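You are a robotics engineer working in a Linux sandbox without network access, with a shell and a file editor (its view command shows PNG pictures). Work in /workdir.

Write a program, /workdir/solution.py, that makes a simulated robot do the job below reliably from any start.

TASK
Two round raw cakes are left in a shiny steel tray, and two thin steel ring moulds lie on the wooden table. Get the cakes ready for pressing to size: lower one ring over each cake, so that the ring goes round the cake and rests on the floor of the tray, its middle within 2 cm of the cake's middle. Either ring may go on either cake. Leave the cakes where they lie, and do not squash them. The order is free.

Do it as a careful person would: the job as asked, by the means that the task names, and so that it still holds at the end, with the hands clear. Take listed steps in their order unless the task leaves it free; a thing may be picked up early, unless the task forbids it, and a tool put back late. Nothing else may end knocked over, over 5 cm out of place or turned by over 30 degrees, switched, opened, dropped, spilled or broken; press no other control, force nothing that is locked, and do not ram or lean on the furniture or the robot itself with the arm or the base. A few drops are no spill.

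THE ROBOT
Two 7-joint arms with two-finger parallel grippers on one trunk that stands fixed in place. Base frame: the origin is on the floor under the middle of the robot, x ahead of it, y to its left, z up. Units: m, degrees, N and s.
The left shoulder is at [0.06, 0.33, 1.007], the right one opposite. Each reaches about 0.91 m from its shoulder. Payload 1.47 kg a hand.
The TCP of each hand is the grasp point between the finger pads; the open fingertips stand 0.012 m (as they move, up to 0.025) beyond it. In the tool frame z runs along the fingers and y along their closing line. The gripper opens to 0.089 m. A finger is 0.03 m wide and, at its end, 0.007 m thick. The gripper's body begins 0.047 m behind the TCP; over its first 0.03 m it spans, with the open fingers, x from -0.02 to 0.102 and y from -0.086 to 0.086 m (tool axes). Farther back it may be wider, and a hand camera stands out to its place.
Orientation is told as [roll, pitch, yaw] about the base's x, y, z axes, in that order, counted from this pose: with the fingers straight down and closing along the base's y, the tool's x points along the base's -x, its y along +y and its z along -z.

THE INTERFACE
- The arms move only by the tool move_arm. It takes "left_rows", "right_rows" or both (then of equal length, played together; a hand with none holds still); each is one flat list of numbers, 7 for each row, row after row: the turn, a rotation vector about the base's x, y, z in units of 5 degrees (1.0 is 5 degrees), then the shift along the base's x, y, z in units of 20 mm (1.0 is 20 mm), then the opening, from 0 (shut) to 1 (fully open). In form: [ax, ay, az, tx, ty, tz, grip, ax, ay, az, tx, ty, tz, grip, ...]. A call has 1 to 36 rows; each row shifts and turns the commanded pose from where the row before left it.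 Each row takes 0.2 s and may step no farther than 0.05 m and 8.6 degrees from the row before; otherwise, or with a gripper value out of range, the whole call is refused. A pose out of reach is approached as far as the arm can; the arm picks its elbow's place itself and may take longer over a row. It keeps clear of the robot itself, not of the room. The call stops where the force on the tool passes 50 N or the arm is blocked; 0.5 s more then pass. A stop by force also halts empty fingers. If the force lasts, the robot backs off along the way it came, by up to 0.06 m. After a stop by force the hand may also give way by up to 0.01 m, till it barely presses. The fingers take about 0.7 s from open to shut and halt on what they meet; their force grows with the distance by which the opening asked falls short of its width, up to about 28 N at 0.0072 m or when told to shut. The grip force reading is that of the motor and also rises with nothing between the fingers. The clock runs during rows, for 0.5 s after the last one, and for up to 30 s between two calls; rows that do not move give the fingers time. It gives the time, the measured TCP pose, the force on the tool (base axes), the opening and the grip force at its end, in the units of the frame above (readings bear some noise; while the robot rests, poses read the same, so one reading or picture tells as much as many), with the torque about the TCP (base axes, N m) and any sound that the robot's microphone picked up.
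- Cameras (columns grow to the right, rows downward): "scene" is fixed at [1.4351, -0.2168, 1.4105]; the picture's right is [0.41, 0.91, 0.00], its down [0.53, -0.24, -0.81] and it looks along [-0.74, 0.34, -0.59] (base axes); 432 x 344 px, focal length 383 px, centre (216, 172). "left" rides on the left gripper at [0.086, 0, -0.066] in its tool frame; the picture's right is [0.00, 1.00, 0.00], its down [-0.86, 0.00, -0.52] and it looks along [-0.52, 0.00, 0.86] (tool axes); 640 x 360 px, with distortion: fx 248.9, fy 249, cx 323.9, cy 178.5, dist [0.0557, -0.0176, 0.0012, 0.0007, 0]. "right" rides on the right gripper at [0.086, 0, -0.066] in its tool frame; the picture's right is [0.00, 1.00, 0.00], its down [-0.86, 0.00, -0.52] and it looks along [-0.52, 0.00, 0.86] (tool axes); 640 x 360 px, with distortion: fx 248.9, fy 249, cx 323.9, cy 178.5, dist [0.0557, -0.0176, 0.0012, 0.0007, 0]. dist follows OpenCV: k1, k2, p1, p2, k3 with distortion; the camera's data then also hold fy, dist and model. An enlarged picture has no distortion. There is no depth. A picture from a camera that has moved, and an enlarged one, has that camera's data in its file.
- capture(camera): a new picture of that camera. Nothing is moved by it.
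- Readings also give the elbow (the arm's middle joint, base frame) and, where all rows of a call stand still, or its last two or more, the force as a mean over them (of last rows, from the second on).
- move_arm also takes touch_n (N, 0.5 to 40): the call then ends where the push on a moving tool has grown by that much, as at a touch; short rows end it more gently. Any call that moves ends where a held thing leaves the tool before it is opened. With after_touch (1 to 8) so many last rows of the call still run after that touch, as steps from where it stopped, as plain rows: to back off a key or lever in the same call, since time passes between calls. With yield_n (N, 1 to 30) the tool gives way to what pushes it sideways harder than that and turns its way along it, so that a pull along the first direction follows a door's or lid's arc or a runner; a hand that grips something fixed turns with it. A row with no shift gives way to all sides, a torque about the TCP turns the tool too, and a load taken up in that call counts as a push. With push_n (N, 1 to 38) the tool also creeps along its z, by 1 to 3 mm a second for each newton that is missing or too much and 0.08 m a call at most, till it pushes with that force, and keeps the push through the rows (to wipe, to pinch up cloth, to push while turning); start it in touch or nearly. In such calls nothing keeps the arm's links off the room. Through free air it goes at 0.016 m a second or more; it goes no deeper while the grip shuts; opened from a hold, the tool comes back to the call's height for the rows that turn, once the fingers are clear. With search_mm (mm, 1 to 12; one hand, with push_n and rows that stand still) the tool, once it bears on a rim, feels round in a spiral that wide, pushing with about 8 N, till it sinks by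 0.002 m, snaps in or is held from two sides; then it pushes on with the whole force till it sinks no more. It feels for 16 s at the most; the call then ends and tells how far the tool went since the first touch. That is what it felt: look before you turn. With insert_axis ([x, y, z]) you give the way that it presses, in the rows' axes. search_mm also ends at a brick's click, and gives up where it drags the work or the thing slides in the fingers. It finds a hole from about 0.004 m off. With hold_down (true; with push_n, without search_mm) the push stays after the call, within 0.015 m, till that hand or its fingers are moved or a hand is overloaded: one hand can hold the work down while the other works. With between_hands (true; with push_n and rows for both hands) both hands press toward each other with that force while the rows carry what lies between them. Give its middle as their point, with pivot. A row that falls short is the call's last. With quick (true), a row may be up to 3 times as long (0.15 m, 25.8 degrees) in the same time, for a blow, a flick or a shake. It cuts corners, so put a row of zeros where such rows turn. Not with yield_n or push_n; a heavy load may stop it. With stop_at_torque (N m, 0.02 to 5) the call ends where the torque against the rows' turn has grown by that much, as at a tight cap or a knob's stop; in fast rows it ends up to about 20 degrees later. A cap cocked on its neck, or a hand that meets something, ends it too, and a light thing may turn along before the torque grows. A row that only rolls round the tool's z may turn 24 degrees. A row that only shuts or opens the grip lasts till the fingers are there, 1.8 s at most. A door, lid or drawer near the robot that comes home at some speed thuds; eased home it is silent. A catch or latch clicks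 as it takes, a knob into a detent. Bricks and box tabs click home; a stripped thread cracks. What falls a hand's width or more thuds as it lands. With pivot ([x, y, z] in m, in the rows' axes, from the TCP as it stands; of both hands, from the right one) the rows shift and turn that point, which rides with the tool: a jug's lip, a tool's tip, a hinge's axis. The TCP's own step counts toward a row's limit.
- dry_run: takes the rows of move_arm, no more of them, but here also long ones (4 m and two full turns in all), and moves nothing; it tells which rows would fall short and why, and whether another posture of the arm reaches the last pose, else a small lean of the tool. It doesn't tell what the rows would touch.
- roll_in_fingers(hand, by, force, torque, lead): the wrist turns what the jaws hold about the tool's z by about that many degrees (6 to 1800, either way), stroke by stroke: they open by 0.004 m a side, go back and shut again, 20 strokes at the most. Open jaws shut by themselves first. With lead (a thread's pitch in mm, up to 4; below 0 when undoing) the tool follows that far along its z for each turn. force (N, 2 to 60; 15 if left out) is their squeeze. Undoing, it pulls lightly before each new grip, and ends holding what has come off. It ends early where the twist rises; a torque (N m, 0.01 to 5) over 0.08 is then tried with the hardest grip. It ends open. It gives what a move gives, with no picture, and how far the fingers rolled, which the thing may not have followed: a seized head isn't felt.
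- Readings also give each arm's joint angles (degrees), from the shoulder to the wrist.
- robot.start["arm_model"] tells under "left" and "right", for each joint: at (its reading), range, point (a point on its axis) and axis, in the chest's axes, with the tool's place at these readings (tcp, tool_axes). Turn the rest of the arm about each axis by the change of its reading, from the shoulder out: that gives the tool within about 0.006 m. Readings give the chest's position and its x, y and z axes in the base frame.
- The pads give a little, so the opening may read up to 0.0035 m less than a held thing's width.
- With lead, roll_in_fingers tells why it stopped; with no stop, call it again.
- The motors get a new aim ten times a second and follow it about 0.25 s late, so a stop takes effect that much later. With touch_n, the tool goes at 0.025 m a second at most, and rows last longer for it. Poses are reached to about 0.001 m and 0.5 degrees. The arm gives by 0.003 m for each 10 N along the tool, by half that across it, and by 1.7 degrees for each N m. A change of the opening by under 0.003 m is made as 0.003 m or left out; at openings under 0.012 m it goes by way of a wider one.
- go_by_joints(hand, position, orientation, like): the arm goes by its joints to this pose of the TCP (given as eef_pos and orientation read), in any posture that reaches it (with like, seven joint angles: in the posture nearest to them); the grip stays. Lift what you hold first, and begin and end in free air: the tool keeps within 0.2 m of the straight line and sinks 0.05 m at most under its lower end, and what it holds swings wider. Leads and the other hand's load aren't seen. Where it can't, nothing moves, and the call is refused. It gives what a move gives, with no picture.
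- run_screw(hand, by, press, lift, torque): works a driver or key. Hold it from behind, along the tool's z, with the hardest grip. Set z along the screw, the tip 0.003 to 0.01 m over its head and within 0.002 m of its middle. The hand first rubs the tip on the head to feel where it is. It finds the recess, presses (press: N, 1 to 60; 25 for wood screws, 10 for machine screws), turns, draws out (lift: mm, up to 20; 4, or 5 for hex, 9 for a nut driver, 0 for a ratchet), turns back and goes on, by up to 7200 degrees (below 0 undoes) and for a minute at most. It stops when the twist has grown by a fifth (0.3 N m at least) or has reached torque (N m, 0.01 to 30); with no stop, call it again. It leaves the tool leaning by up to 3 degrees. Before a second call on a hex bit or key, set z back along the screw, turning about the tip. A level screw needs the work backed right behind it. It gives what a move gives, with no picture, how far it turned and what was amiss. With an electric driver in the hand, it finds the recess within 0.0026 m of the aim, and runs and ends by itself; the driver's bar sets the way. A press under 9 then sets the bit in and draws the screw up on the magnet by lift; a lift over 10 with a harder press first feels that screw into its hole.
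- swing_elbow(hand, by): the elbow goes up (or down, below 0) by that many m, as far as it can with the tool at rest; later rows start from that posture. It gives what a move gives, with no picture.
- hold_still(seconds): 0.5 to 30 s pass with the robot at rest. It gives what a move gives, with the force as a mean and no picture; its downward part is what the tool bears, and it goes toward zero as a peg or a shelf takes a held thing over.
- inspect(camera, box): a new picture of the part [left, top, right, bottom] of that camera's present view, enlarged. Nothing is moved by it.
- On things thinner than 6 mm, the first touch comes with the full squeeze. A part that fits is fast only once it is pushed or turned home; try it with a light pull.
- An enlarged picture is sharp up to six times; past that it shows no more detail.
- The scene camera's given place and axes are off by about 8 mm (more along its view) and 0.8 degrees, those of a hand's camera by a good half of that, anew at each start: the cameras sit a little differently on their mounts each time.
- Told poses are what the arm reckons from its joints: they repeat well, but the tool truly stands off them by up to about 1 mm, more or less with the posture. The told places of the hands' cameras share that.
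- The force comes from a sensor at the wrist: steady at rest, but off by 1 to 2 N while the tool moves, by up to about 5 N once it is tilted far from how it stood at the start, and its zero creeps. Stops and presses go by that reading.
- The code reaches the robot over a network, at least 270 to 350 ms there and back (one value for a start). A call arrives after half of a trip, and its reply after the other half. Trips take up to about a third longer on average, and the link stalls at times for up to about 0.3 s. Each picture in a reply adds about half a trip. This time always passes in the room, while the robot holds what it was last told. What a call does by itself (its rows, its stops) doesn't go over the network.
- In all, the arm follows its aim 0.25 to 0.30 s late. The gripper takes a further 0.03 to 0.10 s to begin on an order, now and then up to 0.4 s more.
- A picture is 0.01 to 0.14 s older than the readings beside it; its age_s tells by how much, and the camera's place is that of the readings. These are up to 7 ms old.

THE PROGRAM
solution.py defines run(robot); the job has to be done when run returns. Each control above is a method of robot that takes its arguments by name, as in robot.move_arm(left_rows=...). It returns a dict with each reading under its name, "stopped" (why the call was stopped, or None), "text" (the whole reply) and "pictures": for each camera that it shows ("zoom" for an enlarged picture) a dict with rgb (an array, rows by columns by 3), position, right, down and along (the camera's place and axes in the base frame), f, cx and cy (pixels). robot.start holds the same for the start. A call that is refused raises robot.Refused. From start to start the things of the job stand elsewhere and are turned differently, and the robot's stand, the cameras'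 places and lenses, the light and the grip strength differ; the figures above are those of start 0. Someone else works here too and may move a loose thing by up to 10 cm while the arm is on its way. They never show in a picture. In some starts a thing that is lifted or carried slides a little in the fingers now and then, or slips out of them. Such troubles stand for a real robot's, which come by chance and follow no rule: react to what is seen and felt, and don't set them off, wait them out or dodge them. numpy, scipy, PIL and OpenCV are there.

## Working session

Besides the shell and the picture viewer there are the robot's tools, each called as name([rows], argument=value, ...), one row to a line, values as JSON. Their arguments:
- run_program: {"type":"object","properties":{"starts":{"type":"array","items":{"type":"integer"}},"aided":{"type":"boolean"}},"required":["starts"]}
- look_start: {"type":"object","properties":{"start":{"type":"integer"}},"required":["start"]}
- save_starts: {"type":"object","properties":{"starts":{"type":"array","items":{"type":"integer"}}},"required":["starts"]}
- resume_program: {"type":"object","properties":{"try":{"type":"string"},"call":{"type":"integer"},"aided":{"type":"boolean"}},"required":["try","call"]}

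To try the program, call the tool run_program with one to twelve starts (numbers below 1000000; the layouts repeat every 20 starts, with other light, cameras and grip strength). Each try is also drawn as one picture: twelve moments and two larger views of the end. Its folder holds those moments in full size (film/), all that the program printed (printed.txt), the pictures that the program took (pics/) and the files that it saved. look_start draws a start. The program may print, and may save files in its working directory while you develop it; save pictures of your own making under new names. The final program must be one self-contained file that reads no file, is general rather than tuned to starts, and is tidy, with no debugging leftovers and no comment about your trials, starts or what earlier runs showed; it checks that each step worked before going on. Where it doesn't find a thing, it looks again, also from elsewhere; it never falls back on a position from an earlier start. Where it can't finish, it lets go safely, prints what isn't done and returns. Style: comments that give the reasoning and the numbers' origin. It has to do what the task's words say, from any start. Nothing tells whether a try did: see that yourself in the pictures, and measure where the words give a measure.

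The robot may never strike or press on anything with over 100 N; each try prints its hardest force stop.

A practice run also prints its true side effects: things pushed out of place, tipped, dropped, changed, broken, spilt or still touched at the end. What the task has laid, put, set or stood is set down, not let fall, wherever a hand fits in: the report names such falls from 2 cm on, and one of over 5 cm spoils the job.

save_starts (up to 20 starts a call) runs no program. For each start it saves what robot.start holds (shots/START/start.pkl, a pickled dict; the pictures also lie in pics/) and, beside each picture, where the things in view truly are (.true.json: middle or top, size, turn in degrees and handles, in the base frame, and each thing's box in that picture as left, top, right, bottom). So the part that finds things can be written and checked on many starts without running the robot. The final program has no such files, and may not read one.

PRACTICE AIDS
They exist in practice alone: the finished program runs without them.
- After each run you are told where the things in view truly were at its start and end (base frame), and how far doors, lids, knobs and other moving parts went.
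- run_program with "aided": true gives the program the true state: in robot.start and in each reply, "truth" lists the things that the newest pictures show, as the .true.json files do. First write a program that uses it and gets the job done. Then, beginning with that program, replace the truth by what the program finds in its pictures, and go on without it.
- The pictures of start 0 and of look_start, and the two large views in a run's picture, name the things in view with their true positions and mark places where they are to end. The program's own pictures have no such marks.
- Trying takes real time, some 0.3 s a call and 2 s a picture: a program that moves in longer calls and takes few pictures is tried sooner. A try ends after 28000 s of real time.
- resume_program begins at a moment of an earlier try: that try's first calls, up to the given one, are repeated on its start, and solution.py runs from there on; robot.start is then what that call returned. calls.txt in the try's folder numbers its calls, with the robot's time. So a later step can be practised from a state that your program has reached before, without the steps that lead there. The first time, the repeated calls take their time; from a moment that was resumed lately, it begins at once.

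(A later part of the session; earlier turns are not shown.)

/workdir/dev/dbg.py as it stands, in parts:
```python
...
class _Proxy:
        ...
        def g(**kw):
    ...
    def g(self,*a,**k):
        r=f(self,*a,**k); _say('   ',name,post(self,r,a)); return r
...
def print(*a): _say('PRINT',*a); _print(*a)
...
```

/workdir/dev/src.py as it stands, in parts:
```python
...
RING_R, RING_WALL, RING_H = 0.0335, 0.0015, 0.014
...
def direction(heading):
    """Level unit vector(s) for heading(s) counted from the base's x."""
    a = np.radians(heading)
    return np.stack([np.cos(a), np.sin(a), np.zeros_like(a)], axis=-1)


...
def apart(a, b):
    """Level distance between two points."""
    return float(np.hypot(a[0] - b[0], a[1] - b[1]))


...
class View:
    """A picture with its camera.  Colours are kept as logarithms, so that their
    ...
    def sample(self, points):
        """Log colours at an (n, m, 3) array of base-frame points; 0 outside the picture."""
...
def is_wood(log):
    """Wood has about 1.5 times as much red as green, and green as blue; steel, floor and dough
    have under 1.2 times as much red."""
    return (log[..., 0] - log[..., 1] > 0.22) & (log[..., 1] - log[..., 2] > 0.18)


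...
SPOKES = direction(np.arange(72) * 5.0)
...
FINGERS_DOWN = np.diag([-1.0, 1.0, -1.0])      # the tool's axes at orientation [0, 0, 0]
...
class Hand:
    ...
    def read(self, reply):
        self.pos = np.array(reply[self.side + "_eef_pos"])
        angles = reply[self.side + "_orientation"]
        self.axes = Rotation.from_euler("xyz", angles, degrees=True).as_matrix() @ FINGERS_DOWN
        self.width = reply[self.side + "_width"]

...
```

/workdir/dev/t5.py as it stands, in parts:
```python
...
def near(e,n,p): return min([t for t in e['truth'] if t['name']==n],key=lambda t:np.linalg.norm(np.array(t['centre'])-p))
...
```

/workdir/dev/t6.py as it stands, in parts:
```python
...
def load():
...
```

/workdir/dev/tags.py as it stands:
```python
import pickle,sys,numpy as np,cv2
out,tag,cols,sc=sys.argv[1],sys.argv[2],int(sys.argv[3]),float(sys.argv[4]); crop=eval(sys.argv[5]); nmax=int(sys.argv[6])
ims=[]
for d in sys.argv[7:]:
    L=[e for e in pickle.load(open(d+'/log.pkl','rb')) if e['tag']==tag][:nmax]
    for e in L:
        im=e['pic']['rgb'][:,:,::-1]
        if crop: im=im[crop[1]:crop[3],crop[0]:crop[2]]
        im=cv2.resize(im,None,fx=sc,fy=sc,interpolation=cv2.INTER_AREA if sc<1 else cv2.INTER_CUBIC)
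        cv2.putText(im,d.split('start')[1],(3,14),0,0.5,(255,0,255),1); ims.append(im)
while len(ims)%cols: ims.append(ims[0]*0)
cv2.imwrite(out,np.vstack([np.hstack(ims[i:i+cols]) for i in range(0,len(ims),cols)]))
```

run_program(starts=[20,21,22,23,25,27,29,33], aided=true)

```text
start 20: the program ran to its end; ended at 133 s after 72 calls; force stops 0; side effects: ring tipped; ring mould was let fall 3 cm into its place; ring mould was let fall 4 cm into its place; picture: runs/007_start20/film.png
truly, at the start (base frame, m): ring mould middle [0.501, -0.021, 0.767], turned 77.0 degrees; tray bottom top [0.841, 0.217, 0.763], turned -44.0 degrees; ring mould middle [0.594, -0.123, 0.767], turned -51.0 degrees; raw cake middle [0.671, 0.159, 0.777]; raw cake middle [0.771, 0.059, 0.775]; dough lump middle [0.772, -0.195, 0.771]
truly, at the end (base frame, m): ring mould middle [0.593, 0.079, 0.795], turned 17.0 degrees; tray bottom top [0.841, 0.217, 0.763], turned -44.0 degrees; ring mould middle [0.75, 0.047, 0.783], turned -74.0 degrees; raw cake middle [0.671, 0.159, 0.777]; raw cake middle [0.771, 0.059, 0.775]; dough lump middle [0.772, -0.195, 0.771]; steel tray middle [0.841, 0.217, 0.783], turned -44.0 degrees
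rim drop v -0.115 lands v -0.110 dist to cake 0.110 z 0.795 tilt 54
cake drop v -0.024 lands v -0.024 dist to cake 0.024 z 0.783 tilt 22

start 21: the program ran to its end; ended at 133 s after 72 calls; force stops 0; side effects: ring tipped; ring tipped; ring mould was let fall 3 cm into its place; ring mould was let fall 3 cm into its place; picture: runs/007_start21/film.png
truly, at the start (base frame, m): ring mould middle [0.466, -0.033, 0.767], turned 107.0 degrees; tray bottom top [0.876, 0.111, 0.763], turned -44.0 degrees; ring mould middle [0.597, -0.179, 0.767], turned -98.0 degrees; raw cake middle [0.707, 0.053, 0.777]; raw cake middle [0.806, -0.047, 0.775]
truly, at the end (base frame, m): ring mould middle [0.542, -0.007, 0.792], turned 116.0 degrees; tray bottom top [0.876, 0.111, 0.763], turned -44.0 degrees; ring mould middle [0.717, -0.105, 0.792], turned -89.0 degrees; raw cake middle [0.707, 0.053, 0.777]; raw cake middle [0.806, -0.047, 0.775]; dough lump middle [0.808, -0.301, 0.771]; steel tray middle [0.876, 0.111, 0.783], turned -44.0 degrees
rim drop v -0.162 lands v -0.157 dist to cake 0.178 z 0.792 tilt 55
rim drop v -0.101 lands v -0.104 dist to cake 0.108 z 0.792 tilt 45

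start 22: the program crashed; ended at 132 s after 70 calls; force stops 0; side effects: ring tipped; ring was dropped, not set down; ring mould was let fall 3 cm into its place; ring mould was let fall 3 cm into its place; picture: runs/007_start22/film.png
truly, at the start (base frame, m): ring mould middle [0.525, -0.102, 0.767], turned 162.0 degrees; tray bottom top [0.841, 0.147, 0.763], turned -44.0 degrees; ring mould middle [0.64, -0.157, 0.767], turned -60.0 degrees; raw cake middle [0.671, 0.088, 0.777]; raw cake middle [0.771, -0.011, 0.775]
truly, at the end (base frame, m): ring mould middle [0.607, 0.005, 0.792], turned 158.0 degrees; tray bottom top [0.841, 0.147, 0.763], turned -44.0 degrees; ring mould middle [0.755, -0.108, 0.77], turned -24.0 degrees; raw cake middle [0.671, 0.088, 0.777]; raw cake middle [0.771, -0.011, 0.775]; dough lump middle [0.772, -0.265, 0.771]; dough strip middle [0.884, -0.416, 0.769]
rim drop v -0.113 lands v -0.108 dist to cake 0.109 z 0.792 tilt 44
Traceback (most recent call last):
  File "solution.py", line 807, in run
    try: _run(_Proxy(robot))
         ~~~~^^^^^^^^^^^^^^^
  File "solution.py", line 844, in _run
    ring=min(ring,key=lambda r:r[1]*(1 if index else -1)) if index==0 else min(ring,key=lambda r:r[1])
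                                                                           ~~~^^^^^^^^^^^^^^^^^^^^^^^^
ValueError: min() iterable argument is empty

start 23: the program ran to its end; ended at 130 s after 73 calls; force stops 0; side effects: ring tipped; ring was dropped, not set down; ring mould was let fall 5 cm into its place; picture: runs/007_start23/film.png
truly, at the start (base frame, m): ring mould middle [0.401, -0.012, 0.767], turned -145.0 degrees; tray bottom top [0.805, 0.111, 0.763], turned -44.0 degrees; ring mould middle [0.473, -0.116, 0.767], turned -156.0 degrees; raw cake middle [0.636, 0.053, 0.777]; raw cake middle [0.736, -0.047, 0.775]; dough lump middle [0.737, -0.301, 0.771]; steel tray middle [0.805, 0.111, 0.783], turned -44.0 degrees
truly, at the end (base frame, m): ring mould middle [0.583, 0.025, 0.77], turned -142.0 degrees; tray bottom top [0.805, 0.111, 0.763], turned -44.0 degrees; ring mould middle [0.571, -0.102, 0.792], turned 174.0 degrees; raw cake middle [0.636, 0.053, 0.777]; raw cake middle [0.736, -0.047, 0.775]; dough lump middle [0.737, -0.301, 0.771]
rim drop v -0.115 lands v -0.058 dist to cake 0.063 z 0.77 tilt 0
rim drop v -0.138 lands v -0.156 dist to cake 0.177 z 0.792 tilt 59

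start 25: the program ran to its end; ended at 132 s after 72 calls; force stops 0; side effects: ring tipped; ring mould was let fall 3 cm into its place; ring mould was let fall 4 cm into its place; picture: runs/007_start25/film.png
truly, at the start (base frame, m): ring mould middle [0.417, -0.084, 0.767], turned 27.0 degrees; tray bottom top [0.841, 0.076, 0.763], turned -44.0 degrees; ring mould middle [0.564, -0.195, 0.767], turned 26.0 degrees; raw cake middle [0.671, 0.018, 0.777]; raw cake middle [0.771, -0.082, 0.775]
truly, at the end (base frame, m): ring mould middle [0.514, -0.046, 0.792], turned 3.0 degrees; tray bottom top [0.841, 0.076, 0.763], turned -44.0 degrees; ring mould middle [0.746, -0.093, 0.783], turned 38.0 degrees; raw cake middle [0.671, 0.018, 0.777]; raw cake middle [0.771, -0.082, 0.775]; dough lump middle [0.772, -0.336, 0.771]; steel tray middle [0.841, 0.076, 0.783], turned -44.0 degrees
rim drop v -0.162 lands v -0.158 dist to cake 0.172 z 0.792 tilt 60
cake drop v -0.029 lands v -0.030 dist to cake 0.032 z 0.783 tilt 23

start 27: the program ran to its end; ended at 133 s after 72 calls; force stops 0; side effects: ring tipped; ring tipped; ring mould was let fall 3 cm into its place; ring mould was let fall 2 cm into its place; picture: runs/007_start27/film.png
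truly, at the start (base frame, m): ring mould middle [0.348, 0.016, 0.767], turned 109.0 degrees; tray bottom top [0.77, 0.147, 0.763], turned -44.0 degrees; ring mould middle [0.52, -0.116, 0.767], turned 60.0 degrees; raw cake middle [0.601, 0.088, 0.777]; raw cake middle [0.7, -0.011, 0.775]; dough lump middle [0.702, -0.265, 0.771]; dough strip middle [0.813, -0.416, 0.769]; steel tray middle [0.77, 0.147, 0.783], turned -44.0 degrees
truly, at the end (base frame, m): ring mould middle [0.489, 0.059, 0.79], turned 98.0 degrees; tray bottom top [0.77, 0.147, 0.763], turned -44.0 degrees; ring mould middle [0.605, -0.065, 0.793], turned 48.0 degrees; raw cake middle [0.601, 0.088, 0.777]; raw cake middle [0.7, -0.011, 0.775]; dough lump middle [0.702, -0.265, 0.771]; steel tray middle [0.77, 0.147, 0.783], turned -44.0 degrees
rim drop v -0.116 lands v -0.103 dist to cake 0.119 z 0.79 tilt 40
rim drop v -0.111 lands v -0.110 dist to cake 0.115 z 0.793 tilt 47

start 29: the program ran to its end; ended at 134 s after 73 calls; force stops 0; side effects: ring was dropped, not set down; ring mould was let fall 5 cm into its place; ring mould was let fall 4 cm into its place; picture: runs/007_start29/film.png
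truly, at the start (base frame, m): ring mould middle [0.489, -0.053, 0.767], turned 134.0 degrees; tray bottom top [0.841, 0.147, 0.763], turned -44.0 degrees; ring mould middle [0.605, -0.125, 0.767], turned 40.0 degrees; raw cake middle [0.671, 0.088, 0.777]; raw cake middle [0.771, -0.011, 0.775]
truly, at the end (base frame, m): ring mould middle [0.482, -0.004, 0.767], turned 124.0 degrees; tray bottom top [0.841, 0.147, 0.764], turned -44.0 degrees; ring mould middle [0.755, -0.018, 0.782], turned 22.0 degrees; raw cake middle [0.671, 0.088, 0.777]; raw cake middle [0.771, -0.011, 0.775]; dough lump middle [0.772, -0.265, 0.771]; steel tray middle [0.841, 0.147, 0.783], turned -44.0 degrees
rim drop v -0.161 lands v -0.195 dist to cake 0.208 z 0.767 tilt 0
cake drop v -0.014 lands v -0.015 dist to cake 0.015 z 0.782 tilt 21

start 33: the program crashed; ended at 88 s after 40 calls; force stops 0; side effects: ring tipped; ring was dropped, not set down; picture: runs/007_start33/film.png
truly, at the start (base frame, m): ring mould middle [0.46, -0.06, 0.767], turned -170.0 degrees; tray bottom top [0.841, 0.147, 0.763], turned -44.0 degrees; ring mould middle [0.617, -0.146, 0.767], turned -52.0 degrees; raw cake middle [0.671, 0.088, 0.777]; raw cake middle [0.771, -0.011, 0.775]; dough lump middle [0.772, -0.265, 0.771]
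truly, at the end (base frame, m): 
Traceback (most recent call last):
  File "solution.py", line 807, in run
    try: _run(_Proxy(robot))
         ~~~~^^^^^^^^^^^^^^^
  File "solution.py", line 850, in _run
    t=min([t for t in _T['truth'] if t['name']=='ring mould'],key=lambda t:apart(t['centre'],end))
ValueError: min() iterable argument is empty
```

```bash
cd /workdir && tail -12 runs/007_start33/log.txt | cut -c1-200; python dev/tags.py dev/o.png "look<look_from_over" 1 1 None 0 2>/dev/null; python - <<'E'
import pickle,glob,cv2,numpy as np
ims=[]
for d in sorted(glob.glob('/workdir/runs/007_*')):
    L=pickle.load(open(d+'/log.pkl','rb')); txt=open(d+'/log.txt').read().split('\n')
    for k,l in enumerate(txt):
        if l.startswith('DROP'):
            i=int([x for x in txt[k:] if x.startswith('  pic')][0].split()[1])
            im=L[i]['pic']['rgb'][:,:,::-1][70:290,200:440]
            im=cv2.resize(im,None,fx=1.33,fy=1.33,interpolation=cv2.INTER_CUBIC); cv2.putText(im,d[-2:]+':'+str(i),(3,14),0,0.5,(255,0,255),1); ims.append(im)
while len(ims)%4: ims.append(ims[0]*0)
cv2.imwrite('/workdir/dev/o.png',np.vstack([np.hstack(ims[i:i+4]) for i in range(0,len(ims),4)]))
E
```

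```text
    grip_ring (array([-1.1, -3.4,  2.1]), np.float64(0.7603))
t 76.4 send<go [0.4591, -0.0601, 0.8431] [-0.1, 30.9, -146.4] F [0.0, 0.0, -0.2] w 0.0668 q [ 69   7 -25 145  58  -3 -48] 
  pic 13 look<lift_ring
    measure_held (array([  0.1,   1.1, -10.9]), 0.0, (array([-0.8,  0. ,  0.2]), 0))
t 79.4 send<go [0.5225, -0.0167, 0.8435] [-0.1, 30.8, -149.5] F [0.0, -0.5, -0.2] w 0.0668 q [ 71  20 -31 130  51   4 -36] 
t 81.2 _drop<_run [0.6223, 0.0501, 0.8431] [-0.1, 30.7, -149.9] F [-0.2, -0.2, 0.2] w 0.076 q [ 64  39 -31 102  46  17 -27] 
t 82.8 _drop<_run [0.622, 0.0504, 0.8432] [-0.1, 30.8, -149.9] F [-0.3, -0.2, 0.3] w 0.0588 q [ 64  39 -31 103  46  17 -27] 
DROP rim True 0.121 [0.572 0.017 0.843]
t 84.3 send<set_opening [0.622, 0.0504, 0.8432] [-0.1, 30.8, -149.9] F [-0.2, -0.2, 0.0] w 0.0888 q [ 64  39 -31 103  46  17 -27] 
t 85.4 send<go [0.622, 0.05, 0.8605] [-0.1, 30.8, -149.9] F [0.0, 0.2, 0.3] w 0.0888 q [ 66  37 -33 103  44  19 -25] 
t 87.2 send<go [0.5392, -0.0052, 0.9589] [0.0, 31.1, -146.0] F [0.0, -0.5, 0.3] w 0.0888 q [ 92   9 -57 126  18  19 -13] 
  pic 14 look<look_from_over
```

View /workdir/dev/o.png

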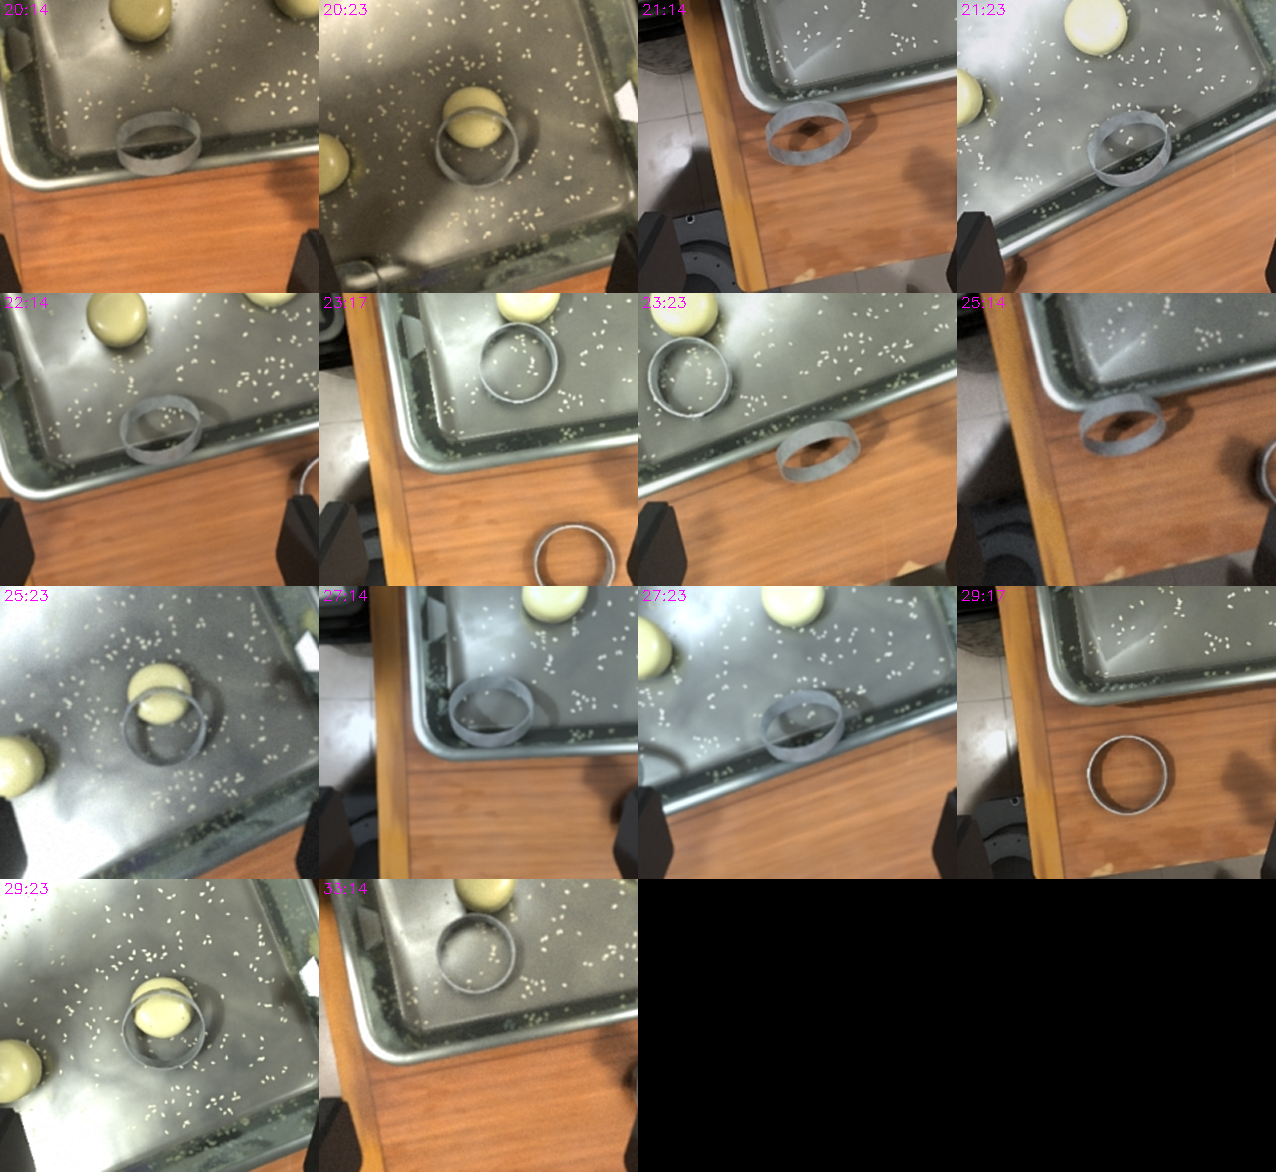

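```bash
cd /workdir && cat > dev/t7.py <<'E'
import pickle,glob,sys,re,time,numpy as np
sys.path.insert(0,'dev')
from src import *
from multiprocessing import Pool
def load(pat='runs/007_*'):
    S=[]
    for d in sorted(glob.glob(pat)):
        L=pickle.load(open(d+'/log.pkl','rb')); txt=open(d+'/log.txt').read(); T=txt.split('\n')
        m=np.array([float(x) for x in re.findall(r'grip_ring \(array\(\[([^\]]*)\]',txt)[-1].split(',')])/1000
        def V(i):
            e=L[i]; axes=Rotation.from_euler('xyz',e['ori'],degrees=True).as_matrix()@FINGERS_DOWN
            return e['pic'],axes@m
        for k,l in enumerate(T):
            if l.startswith('DROP'):
                i=int([x for x in T[k:] if x.startswith('  pic')][0].split()[1])
                eye=L[i]['pic']['position']
                r=[t for t in L[i]['truth'] if t['name']=='ring mould']
                if not r: continue
                t=min(r,key=lambda t:apart(t['centre'],eye))
                if t['tilt']>3: S.append((d[-2:]+':%d'%i,[V(j) for j in range(i,i+4)],np.array(t['centre']),t['tilt']))
    return S

def pose(p,support):
    turn=Rotation.from_rotvec(p[:,2:]@np.eye(2,3),degrees=True).as_matrix().astype(np.float32)
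    cos=turn[:,2,2]
    z=support+RING_R*np.sqrt(np.maximum(1-cos**2,0))+RING_H/2*np.abs(cos)
    return np.column_stack([p[:,:2],z]),turn
def band(view,middle,turn,gap,every):
    spokes=SPOKES[::every]@turn.transpose(0,2,1); axis=turn[:,None,:,2]
    wall=middle[:,None]+(RING_R-RING_WALL/2)*spokes
    across=np.cross(wall-view.eye,np.cross(axis,spokes)); across/=np.linalg.norm(across,axis=-1,keepdims=True)
    half=(np.abs((across*axis).sum(-1))*RING_H+np.abs((across*spokes).sum(-1))*RING_WALL)[...,None]/2
    inner,outer=np.maximum(half-gap,0)*across,(half+gap)*across
    on=view.sample(np.hstack([wall+inner,wall-inner])); off=view.sample(np.hstack([wall+outer,wall-outer]))
    return on,off
W=np.array([[1/3,1/3,1/3],[2,-2,0],[-1,-1,2]],np.float32).T*[1,.7,.7]
def sc(on,off,mode):
    m=on.mean(axis=1,keepdims=True)
    f=lambda x:np.sqrt(np.linalg.norm((x-m)@W,axis=-1)+0.01).mean(axis=1)
    e=np.sqrt(np.linalg.norm((on-off)@W,axis=-1)+0.01).mean(axis=1)
    if mode==0: return f(off)-f(on)
    if mode==1: return e-f(on)
    if mode==2: return e-0.6*f(on)
def score(views,p,gap,every,mode):
    middle,turn=pose(p,0.7625)
    return np.mean([sc(*band(v,middle,turn,gap,every),mode) for v in views],axis=0)
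def search(views,near,span,mode):
    xs=np.arange(-span,span+1e-6,0.004); xy=np.array(list(itertools.product(xs,xs)))+near[:2]
    best=[]
    for th in (22,38,50,62):
        for az in range(0,360,20):
            p=np.column_stack([xy,np.tile(th*direction(az)[:2],(len(xy),1))])
            s=score(views,p,0.002,4,mode); k=s.argmax(); best.append((s[k],p[k]))
    best.sort(key=lambda b:-b[0]); P=np.array([b[1] for b in best[:20]])
    around=np.array(list(itertools.product((-1,0,1),repeat=4)))*[0.002,0.002,6,6]
    for scale,gap in ((1,.002),(1,.0015),(1,.0012),(.5,.001),(.5,.001),(.5,.001),(.25,.001),(.25,.001)):
        tries=P[:,None]+around*scale; s=score(views,tries.reshape(-1,4),gap,1,mode).reshape(len(P),-1)
        P=tries[np.arange(len(P)),s.argmax(axis=1)]
    s=s.max(axis=1); return P[s.argmax()],s.max()
def one(s):
    name,pics,c,tilt=s; V=[View(*p) for p in pics]; out=name+' tilt %d '%tilt
    for mode in (0,1,2):
        t=time.time(); p,v=search([V[0],V[3]],c+[0.013,-0.009,0],0.05,mode)
        out+='| %s th %.0f az %.0f s %.3f '%(np.round((p[:2]-c[:2])*1000).astype(int),np.hypot(*p[2:]),np.degrees(np.arctan2(p[3],p[2])),v)
    return out+' %.1fs'%(time.time()-t)
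if __name__=='__main__':
    for o in Pool(2).map(one,load()): print(o)
E
time python dev/t7.py
```

```text
20:14 tilt 54 | [71 11] th 55 az 127 s 0.436 | [73  7] th 55 az 127 s 0.350 | [64 20] th 55 az 126 s 0.454  1.2s
20:23 tilt 22 | [54 33] th 56 az 118 s 0.491 | [49 42] th 56 az 118 s 0.400 | [47 45] th 56 az 118 s 0.538  1.2s
21:14 tilt 55 | [52 29] th 56 az 124 s 0.491 | [58 21] th 56 az 124 s 0.390 | [58 21] th 56 az 124 s 0.511  1.2s
21:23 tilt 45 | [ 69 -17] th 55 az 108 s 0.488 | [ 71 -22] th 55 az 109 s 0.452 | [66 -9] th 55 az 109 s 0.521  1.2s
22:14 tilt 44 | [71  7] th 56 az 121 s 0.493 | [69 10] th 56 az 122 s 0.365 | [59 26] th 56 az 122 s 0.467  1.2s
23:23 tilt 59 | [54 28] th 56 az 114 s 0.482 | [50 36] th 56 az 114 s 0.410 | [66  1] th 55 az 113 s 0.517  1.2s
25:14 tilt 60 | [56 19] th 56 az 122 s 0.471 | [52 26] th 56 az 122 s 0.367 | [52 26] th 56 az 122 s 0.504  1.2s
25:23 tilt 23 | [45 45] th 56 az 110 s 0.506 | [ 70 -26] th 55 az 109 s 0.439 | [ 70 -26] th 55 az 109 s 0.545  1.2s
27:14 tilt 40 | [39 41] th 56 az 133 s 0.436 | [ 0 -1] th 39 az 138 s 0.179 | [ 0 -1] th 39 az 136 s 0.293  1.2s
27:23 tilt 47 | [ 70 -16] th 56 az 114 s 0.486 | [ 68 -12] th 56 az 115 s 0.390 | [ 68 -12] th 56 az 115 s 0.510  1.1s
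29:23 tilt 21 | [49 40] th 56 az 115 s 0.511 | [48 42] th 56 az 115 s 0.437 | [46 46] th 55 az 114 s 0.551  1.1s
real	0m22.853s
user	0m37.565s
sys	0m4.289s
```

```bash
cd /workdir && python - <<'E'
s=open('dev/t7.py').read()
s=s.replace("""    f=lambda x:np.sqrt(np.linalg.norm((x-m)@W,axis=-1)+0.01).mean(axis=1)
    e=np.sqrt(np.linalg.norm((on-off)@W,axis=-1)+0.01).mean(axis=1)
""","""    g=lambda d:(d/(d+0.15)).mean(axis=1)
    f=lambda x:g(np.linalg.norm((x-m)@W,axis=-1))
    e=g(np.linalg.norm((on-off)@W,axis=-1))
""")
open('dev/t7.py','w').write(s)
E
time python dev/t7.py
```

```text
20:14 tilt 54 | [0 1] th 55 az 135 s 0.149 | [0 1] th 54 az 135 s 0.154 | [0 1] th 54 az 135 s 0.303  1.1s
20:23 tilt 22 | [52 36] th 55 az 119 s 0.155 | [0 1] th 24 az -58 s 0.094 | [0 1] th 24 az -58 s 0.290  1.1s
21:14 tilt 55 | [-1 -1] th 56 az -44 s 0.300 | [-1 -1] th 56 az -45 s 0.274 | [-1 -1] th 56 az -45 s 0.459  1.0s
21:23 tilt 45 | [0 0] th 45 az 136 s 0.275 | [0 0] th 45 az 136 s 0.278 | [0 0] th 45 az 135 s 0.390  1.1s
22:14 tilt 44 | [-2  1] th 44 az 137 s 0.171 | [-2  1] th 44 az 137 s 0.161 | [-2  1] th 44 az 137 s 0.276  1.1s
23:23 tilt 59 | [-2  2] th 59 az -44 s 0.244 | [-1  1] th 59 az -43 s 0.221 | [-1  1] th 59 az -43 s 0.422  1.1s
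25:14 tilt 60 | [56 18] th 56 az 122 s 0.185 | [ 1 -1] th 60 az -45 s 0.130 | [ 1 -1] th 60 az -45 s 0.358  1.1s
25:23 tilt 23 | [ 0 -1] th 27 az -66 s 0.177 | [ 1 -1] th 25 az -64 s 0.094 | [ 0 -1] th 25 az -64 s 0.266  1.0s
27:14 tilt 40 | [ 1 -1] th 39 az 138 s 0.239 | [ 0 -1] th 39 az 136 s 0.230 | [ 0 -1] th 39 az 136 s 0.355  1.1s
27:23 tilt 47 | [-1  0] th 47 az 134 s 0.183 | [-1  0] th 46 az 135 s 0.162 | [-1  0] th 46 az 135 s 0.291  1.1s
29:23 tilt 21 | [49 39] th 56 az 115 s 0.189 | [0 1] th 23 az -56 s 0.119 | [0 1] th 23 az -56 s 0.296  1.1s
real	0m20.753s
user	0m34.295s
sys	0m3.575s
```

```bash
cd /workdir && cat > dev/t8.py <<'E'
from t7 import *
import t7
def sc2(on,off,mode):
    m=on.mean(axis=1,keepdims=True)
    g=lambda d:(d/(d+0.15)).mean(axis=1)
    f=lambda x:g(np.linalg.norm((x-m)@W,axis=-1))
    e=g(np.linalg.norm((on-off)@W,axis=-1))
    k={1:1.0,2:0.6,3:0.8}[mode]
    return np.where((off[...,0]>0).all(axis=1),e-k*f(on),-1)
t7.sc=sc2
def search(views,near,span,mode,excl):
    xs=np.arange(-span,span+1e-6,0.004); xy=np.array(list(itertools.product(xs,xs)))+near[:2]
    if excl is not None: xy=xy[np.hypot(*(xy-excl[:2]).T)>0.045]
    best=[]
    for th in (22,38,50,62):
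        for az in range(0,360,20):
            p=np.column_stack([xy,np.tile(th*direction(az)[:2],(len(xy),1))])
            s=score(views,p,0.002,4,mode); k=s.argmax(); best.append((s[k],p[k]))
    best.sort(key=lambda b:-b[0]); P=np.array([b[1] for b in best[:20]]); P0=P.copy()
    around=np.array(list(itertools.product((-1,0,1),repeat=4)))*[0.002,0.002,6,6]
    for scale,gap in ((1,.002),(1,.0015),(1,.0012),(.5,.001),(.5,.001),(.5,.001),(.25,.001),(.25,.001)):
        tries=P[:,None]+around*scale; s=score(views,tries.reshape(-1,4),gap,1,mode).reshape(len(P),-1)
        P=tries[np.arange(len(P)),s.argmax(axis=1)]
    s=s.max(axis=1); return P[s.argmax()],s.max(),int(np.argmax(s>s.max()-0.005))
def one(s):
    name,pics,c,tilt=s; V=[View(*p) for p in pics]; out=name+' tilt %d '%tilt
    for mode in (1,3,2):
        t=time.time(); p,v,rank=search([V[0],V[3]],c+[-0.013,-0.009,0],0.09,mode,None)
        q,u,_=search([V[0],V[3]],c+[-0.013,-0.009,0],0.09,mode,c)
        out+='| %s th %.0f s %.3f r%d neg %.3f (th %.0f) '%(np.round((p[:2]-c[:2])*1000).astype(int),np.hypot(*p[2:]),v,rank,u,np.hypot(*q[2:]))
    return out+' %.1fs'%(time.time()-t)
if __name__=='__main__':
    for o in Pool(2).map(one,load()): print(o)
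E
cd dev && sed -i "s#runs/007#/workdir/runs/007#" t7.py && time python t8.py
```

```text
20:14 tilt 54 | [0 1] th 54 s 0.154 r0 neg -0.004 (th 60) | [0 1] th 54 s 0.229 r0 neg 0.074 (th 62) | [0 1] th 54 s 0.303 r0 neg 0.155 (th 62)  4.3s
20:23 tilt 22 | [0 1] th 24 s 0.093 r0 neg 0.087 (th 66) | [0 1] th 24 s 0.192 r0 neg 0.133 (th 67) | [0 1] th 24 s 0.290 r0 neg 0.202 (th 69)  4.5s
21:14 tilt 55 | [-1 -1] th 56 s 0.274 r0 neg -0.007 (th 40) | [-1 -1] th 56 s 0.366 r0 neg 0.090 (th 72) | [-1 -1] th 56 s 0.459 r0 neg 0.185 (th 72)  4.5s
21:23 tilt 45 | [0 0] th 45 s 0.276 r0 neg 0.004 (th 54) | [0 0] th 45 s 0.333 r0 neg 0.085 (th 82) | [0 0] th 45 s 0.390 r0 neg 0.139 (th 88)  4.6s
22:14 tilt 44 | [-2  1] th 44 s 0.161 r0 neg 0.011 (th 55) | [-2  1] th 44 s 0.218 r0 neg 0.055 (th 61) | [-2  1] th 44 s 0.276 r0 neg 0.220 (th 71)  4.7s
23:23 tilt 59 | [-1  1] th 59 s 0.221 r0 neg -0.000 (th 67) | [-1  1] th 59 s 0.321 r0 neg 0.049 (th 65) | [-1  1] th 59 s 0.422 r0 neg 0.134 (th 65)  4.4s
25:14 tilt 60 | [ 1 -1] th 60 s 0.130 r0 neg 0.101 (th 73) | [ 1 -2] th 60 s 0.244 r0 neg 0.148 (th 72) | [ 1 -1] th 60 s 0.358 r0 neg 0.166 (th 66)  4.8s
25:23 tilt 23 | [-98 -79] th 68 s 0.101 r0 neg 0.101 (th 68) | [ 1 -1] th 25 s 0.180 r0 neg 0.159 (th 68) | [ 1 -1] th 25 s 0.266 r0 neg 0.240 (th 75)  4.3s
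27:14 tilt 40 | [ 0 -1] th 39 s 0.230 r2 neg 0.011 (th 41) | [ 0 -1] th 39 s 0.292 r2 neg 0.051 (th 48) | [ 0 -1] th 39 s 0.353 r0 neg 0.202 (th 73)  4.3s
27:23 tilt 47 | [-1  0] th 46 s 0.162 r0 neg -0.006 (th 64) | [-1  0] th 47 s 0.227 r0 neg 0.026 (th 64) | [-1  0] th 47 s 0.292 r0 neg 0.138 (th 81)  4.3s
29:23 tilt 21 | [-101  -90] th 64 s 0.122 r0 neg 0.122 (th 64) | [0 1] th 23 s 0.207 r2 neg 0.186 (th 73) | [0 1] th 23 s 0.296 r2 neg 0.263 (th 73)  4.5s
real	1m20.838s
user	2m12.147s
sys	0m16.603s
```

```bash
cd /workdir/dev && cat > t9.py <<'E'
from t8 import *
def one(s):
    name,pics,c,tilt=s; V=[View(*p) for p in pics]; out=name+' tilt %d '%tilt
    for ex in (None,c):
        p,v,rank=search([V[0],V[3]],c+[-0.013,-0.009,0],0.09,3,ex)
        mid,turn=pose(p[None],0.7625); out+='| %s th %.0f s %.3f '%(np.round((p[:2]-c[:2])*1000).astype(int),np.hypot(*p[2:]),v)
        for w in (V[0],V[3]):
            on,off=band(w,mid,turn,0.001,1); m=on.mean(axis=1)[0]
            out+='[%.0f %.2f %.2f s%.2f] '%(np.exp(m[1])-12,m[0]-m[1],m[1]-m[2],sc2(on,off,3)[0])
    return out
if __name__=='__main__':
    for o in Pool(2).map(one,load()): print(o)
E
time python t9.py
```

```text
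20:14 tilt 54 | [0 1] th 54 s 0.229 [100 0.06 0.15 s0.30] [98 0.06 0.15 s0.15] | [-106  -98] th 62 s 0.074 [107 0.44 0.46 s0.03] [104 0.48 0.50 s0.12] 
20:23 tilt 22 | [0 1] th 24 s 0.192 [107 0.07 0.19 s0.14] [111 0.07 0.17 s0.24] | [-88 -91] th 67 s 0.133 [114 0.45 0.50 s0.13] [118 0.45 0.50 s0.14] 
21:14 tilt 55 | [-1 -1] th 56 s 0.366 [115 0.12 0.06 s0.32] [114 0.07 0.03 s0.41] | [-28  68] th 72 s 0.090 [122 0.32 0.46 s0.01] [109 0.32 0.49 s0.17] 
21:23 tilt 45 | [0 0] th 45 s 0.333 [136 -0.03 -0.00 s0.33] [132 -0.03 -0.01 s0.33] | [-61  24] th 82 s 0.085 [104 0.01 0.07 s-0.09] [111 -0.05 0.03 s0.26] 
22:14 tilt 44 | [-2  1] th 44 s 0.218 [122 -0.01 0.05 s0.26] [119 -0.02 0.05 s0.17] | [-43  76] th 61 s 0.055 [118 0.00 0.10 s0.02] [94 0.01 0.11 s0.09] 
23:23 tilt 59 | [-1  1] th 59 s 0.321 [131 0.10 0.13 s0.26] [116 0.05 0.09 s0.38] | [-18  68] th 65 s 0.049 [100 -0.03 0.12 s-0.10] [109 -0.05 0.10 s0.20] 
25:14 tilt 60 | [ 1 -2] th 60 s 0.244 [103 0.11 0.06 s0.16] [113 0.06 0.02 s0.33] | [-94 -84] th 72 s 0.148 [78 0.07 0.06 s0.09] [84 0.07 0.07 s0.20] 
25:23 tilt 23 | [ 1 -1] th 25 s 0.180 [126 -0.05 0.04 s0.09] [139 -0.05 0.01 s0.27] | [-97 -80] th 68 s 0.159 [110 0.35 0.32 s0.14] [114 0.35 0.34 s0.18] 
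27:14 tilt 40 | [ 0 -1] th 39 s 0.292 [127 -0.09 -0.04 s0.30] [130 -0.10 -0.04 s0.29] | [ 69 -43] th 48 s 0.051 [125 -0.07 0.01 s0.05] [120 -0.07 0.01 s0.05] 
27:23 tilt 47 | [-1  0] th 47 s 0.227 [137 -0.09 -0.03 s0.26] [146 -0.09 -0.04 s0.20] | [-94 -86] th 64 s 0.026 [131 0.30 0.31 s0.03] [133 0.30 0.31 s0.02] 
29:23 tilt 21 | [0 1] th 23 s 0.207 [139 -0.03 0.10 s0.14] [137 -0.03 0.08 s0.28] | [ -54 -100] th 73 s 0.186 [115 -0.09 0.09 s0.06] [107 -0.08 0.08 s0.31] 
real	0m28.802s
user	0m46.461s
sys	0m6.297s
```

```bash
cd /workdir/dev && cat > t10.py <<'E'
from t8 import *
def sc3(on,off,mode):
    m=on.mean(axis=1,keepdims=True)
    g=lambda d:(d/(d+0.15)).mean(axis=1)
    f=lambda x:g(np.linalg.norm((x-m)@W,axis=-1))
    e=g(np.linalg.norm((on-off)@W,axis=-1))
    k={1:1.0,2:0.6,3:0.8}[mode]
    return np.where((off[...,0]>0).all(axis=1)&~is_wood(m[:,0]),e-k*f(on),-1)
t7.sc=sc3
def one(s):
    name,pics,c,tilt=s; V=[View(*p) for p in pics]; out=name+' tilt %d '%tilt
    for vs,mode in (((1,3),1),((1,3),3),((1,2,3),1)):
        vs=[V[k] for k in vs]
        p,v,rank=search(vs,c+[-0.013,-0.009,0],0.08,mode,None)
        q,u,_=search(vs,c+[-0.013,-0.009,0],0.08,mode,c)
        out+='| %s th %.0f s %.3f r%d neg %.3f (th %.0f) '%(np.round((p[:2]-c[:2])*1000).astype(int),np.hypot(*p[2:]),v,rank,u,np.hypot(*q[2:]))
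    return out
if __name__=='__main__':
    for o in Pool(2).map(one,load()): print(o)
E
time python t10.py
```

```text
20:14 tilt 54 | [0 1] th 54 s 0.182 r0 neg -0.037 (th 75) | [0 1] th 54 s 0.261 r0 neg 0.174 (th 82) | [0 1] th 54 s 0.210 r0 neg -0.024 (th 84) 
20:23 tilt 22 | [0 0] th 25 s 0.129 r0 neg -0.001 (th 78) | [0 0] th 25 s 0.228 r0 neg 0.090 (th 78) | [0 0] th 24 s 0.090 r0 neg -0.056 (th 51) 
21:14 tilt 55 | [ 0 -1] th 57 s 0.270 r0 neg -0.015 (th 64) | [ 0 -1] th 57 s 0.366 r0 neg 0.094 (th 73) | [ 0 -1] th 57 s 0.258 r7 neg -0.025 (th 64) 
21:23 tilt 45 | [0 0] th 45 s 0.286 r0 neg -0.054 (th 37) | [0 0] th 45 s 0.347 r0 neg 0.089 (th 82) | [ 0 -1] th 45 s 0.257 r1 neg -0.092 (th 70) 
22:14 tilt 44 | [-2  0] th 44 s 0.167 r0 neg 0.009 (th 69) | [-2  0] th 44 s 0.232 r0 neg 0.094 (th 66) | [-2  0] th 44 s 0.214 r0 neg -0.016 (th 67) 
23:23 tilt 59 | [-1  1] th 59 s 0.234 r2 neg 0.031 (th 65) | [-1  1] th 60 s 0.337 r0 neg 0.112 (th 65) | [-1  2] th 59 s 0.205 r0 neg -0.038 (th 68) 
25:14 tilt 60 | [ 1 -2] th 60 s 0.164 r0 neg 0.038 (th 71) | [ 1 -2] th 60 s 0.277 r0 neg 0.074 (th 62) | [ 1 -1] th 61 s 0.151 r0 neg -0.038 (th 63) 
25:23 tilt 23 | [ 1 -1] th 26 s 0.119 r0 neg -0.030 (th 61) | [ 1 -1] th 26 s 0.210 r0 neg 0.043 (th 66) | [ 1 -1] th 25 s 0.044 r0 neg -0.057 (th 65) 
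27:14 tilt 40 | [ 0 -1] th 39 s 0.243 r1 neg 0.028 (th 71) | [ 0 -1] th 39 s 0.310 r0 neg 0.147 (th 71) | [ 0 -1] th 39 s 0.285 r0 neg -0.043 (th 54) 
27:23 tilt 47 | [-1  0] th 46 s 0.151 r0 neg -0.046 (th 65) | [-1  0] th 47 s 0.229 r0 neg 0.029 (th 80) | [-1  0] th 46 s 0.160 r1 neg -0.086 (th 23) 
29:23 tilt 21 | [1 0] th 21 s 0.129 r0 neg -0.030 (th 61) | [1 0] th 21 s 0.219 r0 neg 0.055 (th 61) | [0 1] th 20 s 0.063 r0 neg -0.072 (th 56) 
real	1m17.760s
user	2m15.063s
sys	0m9.362s
```

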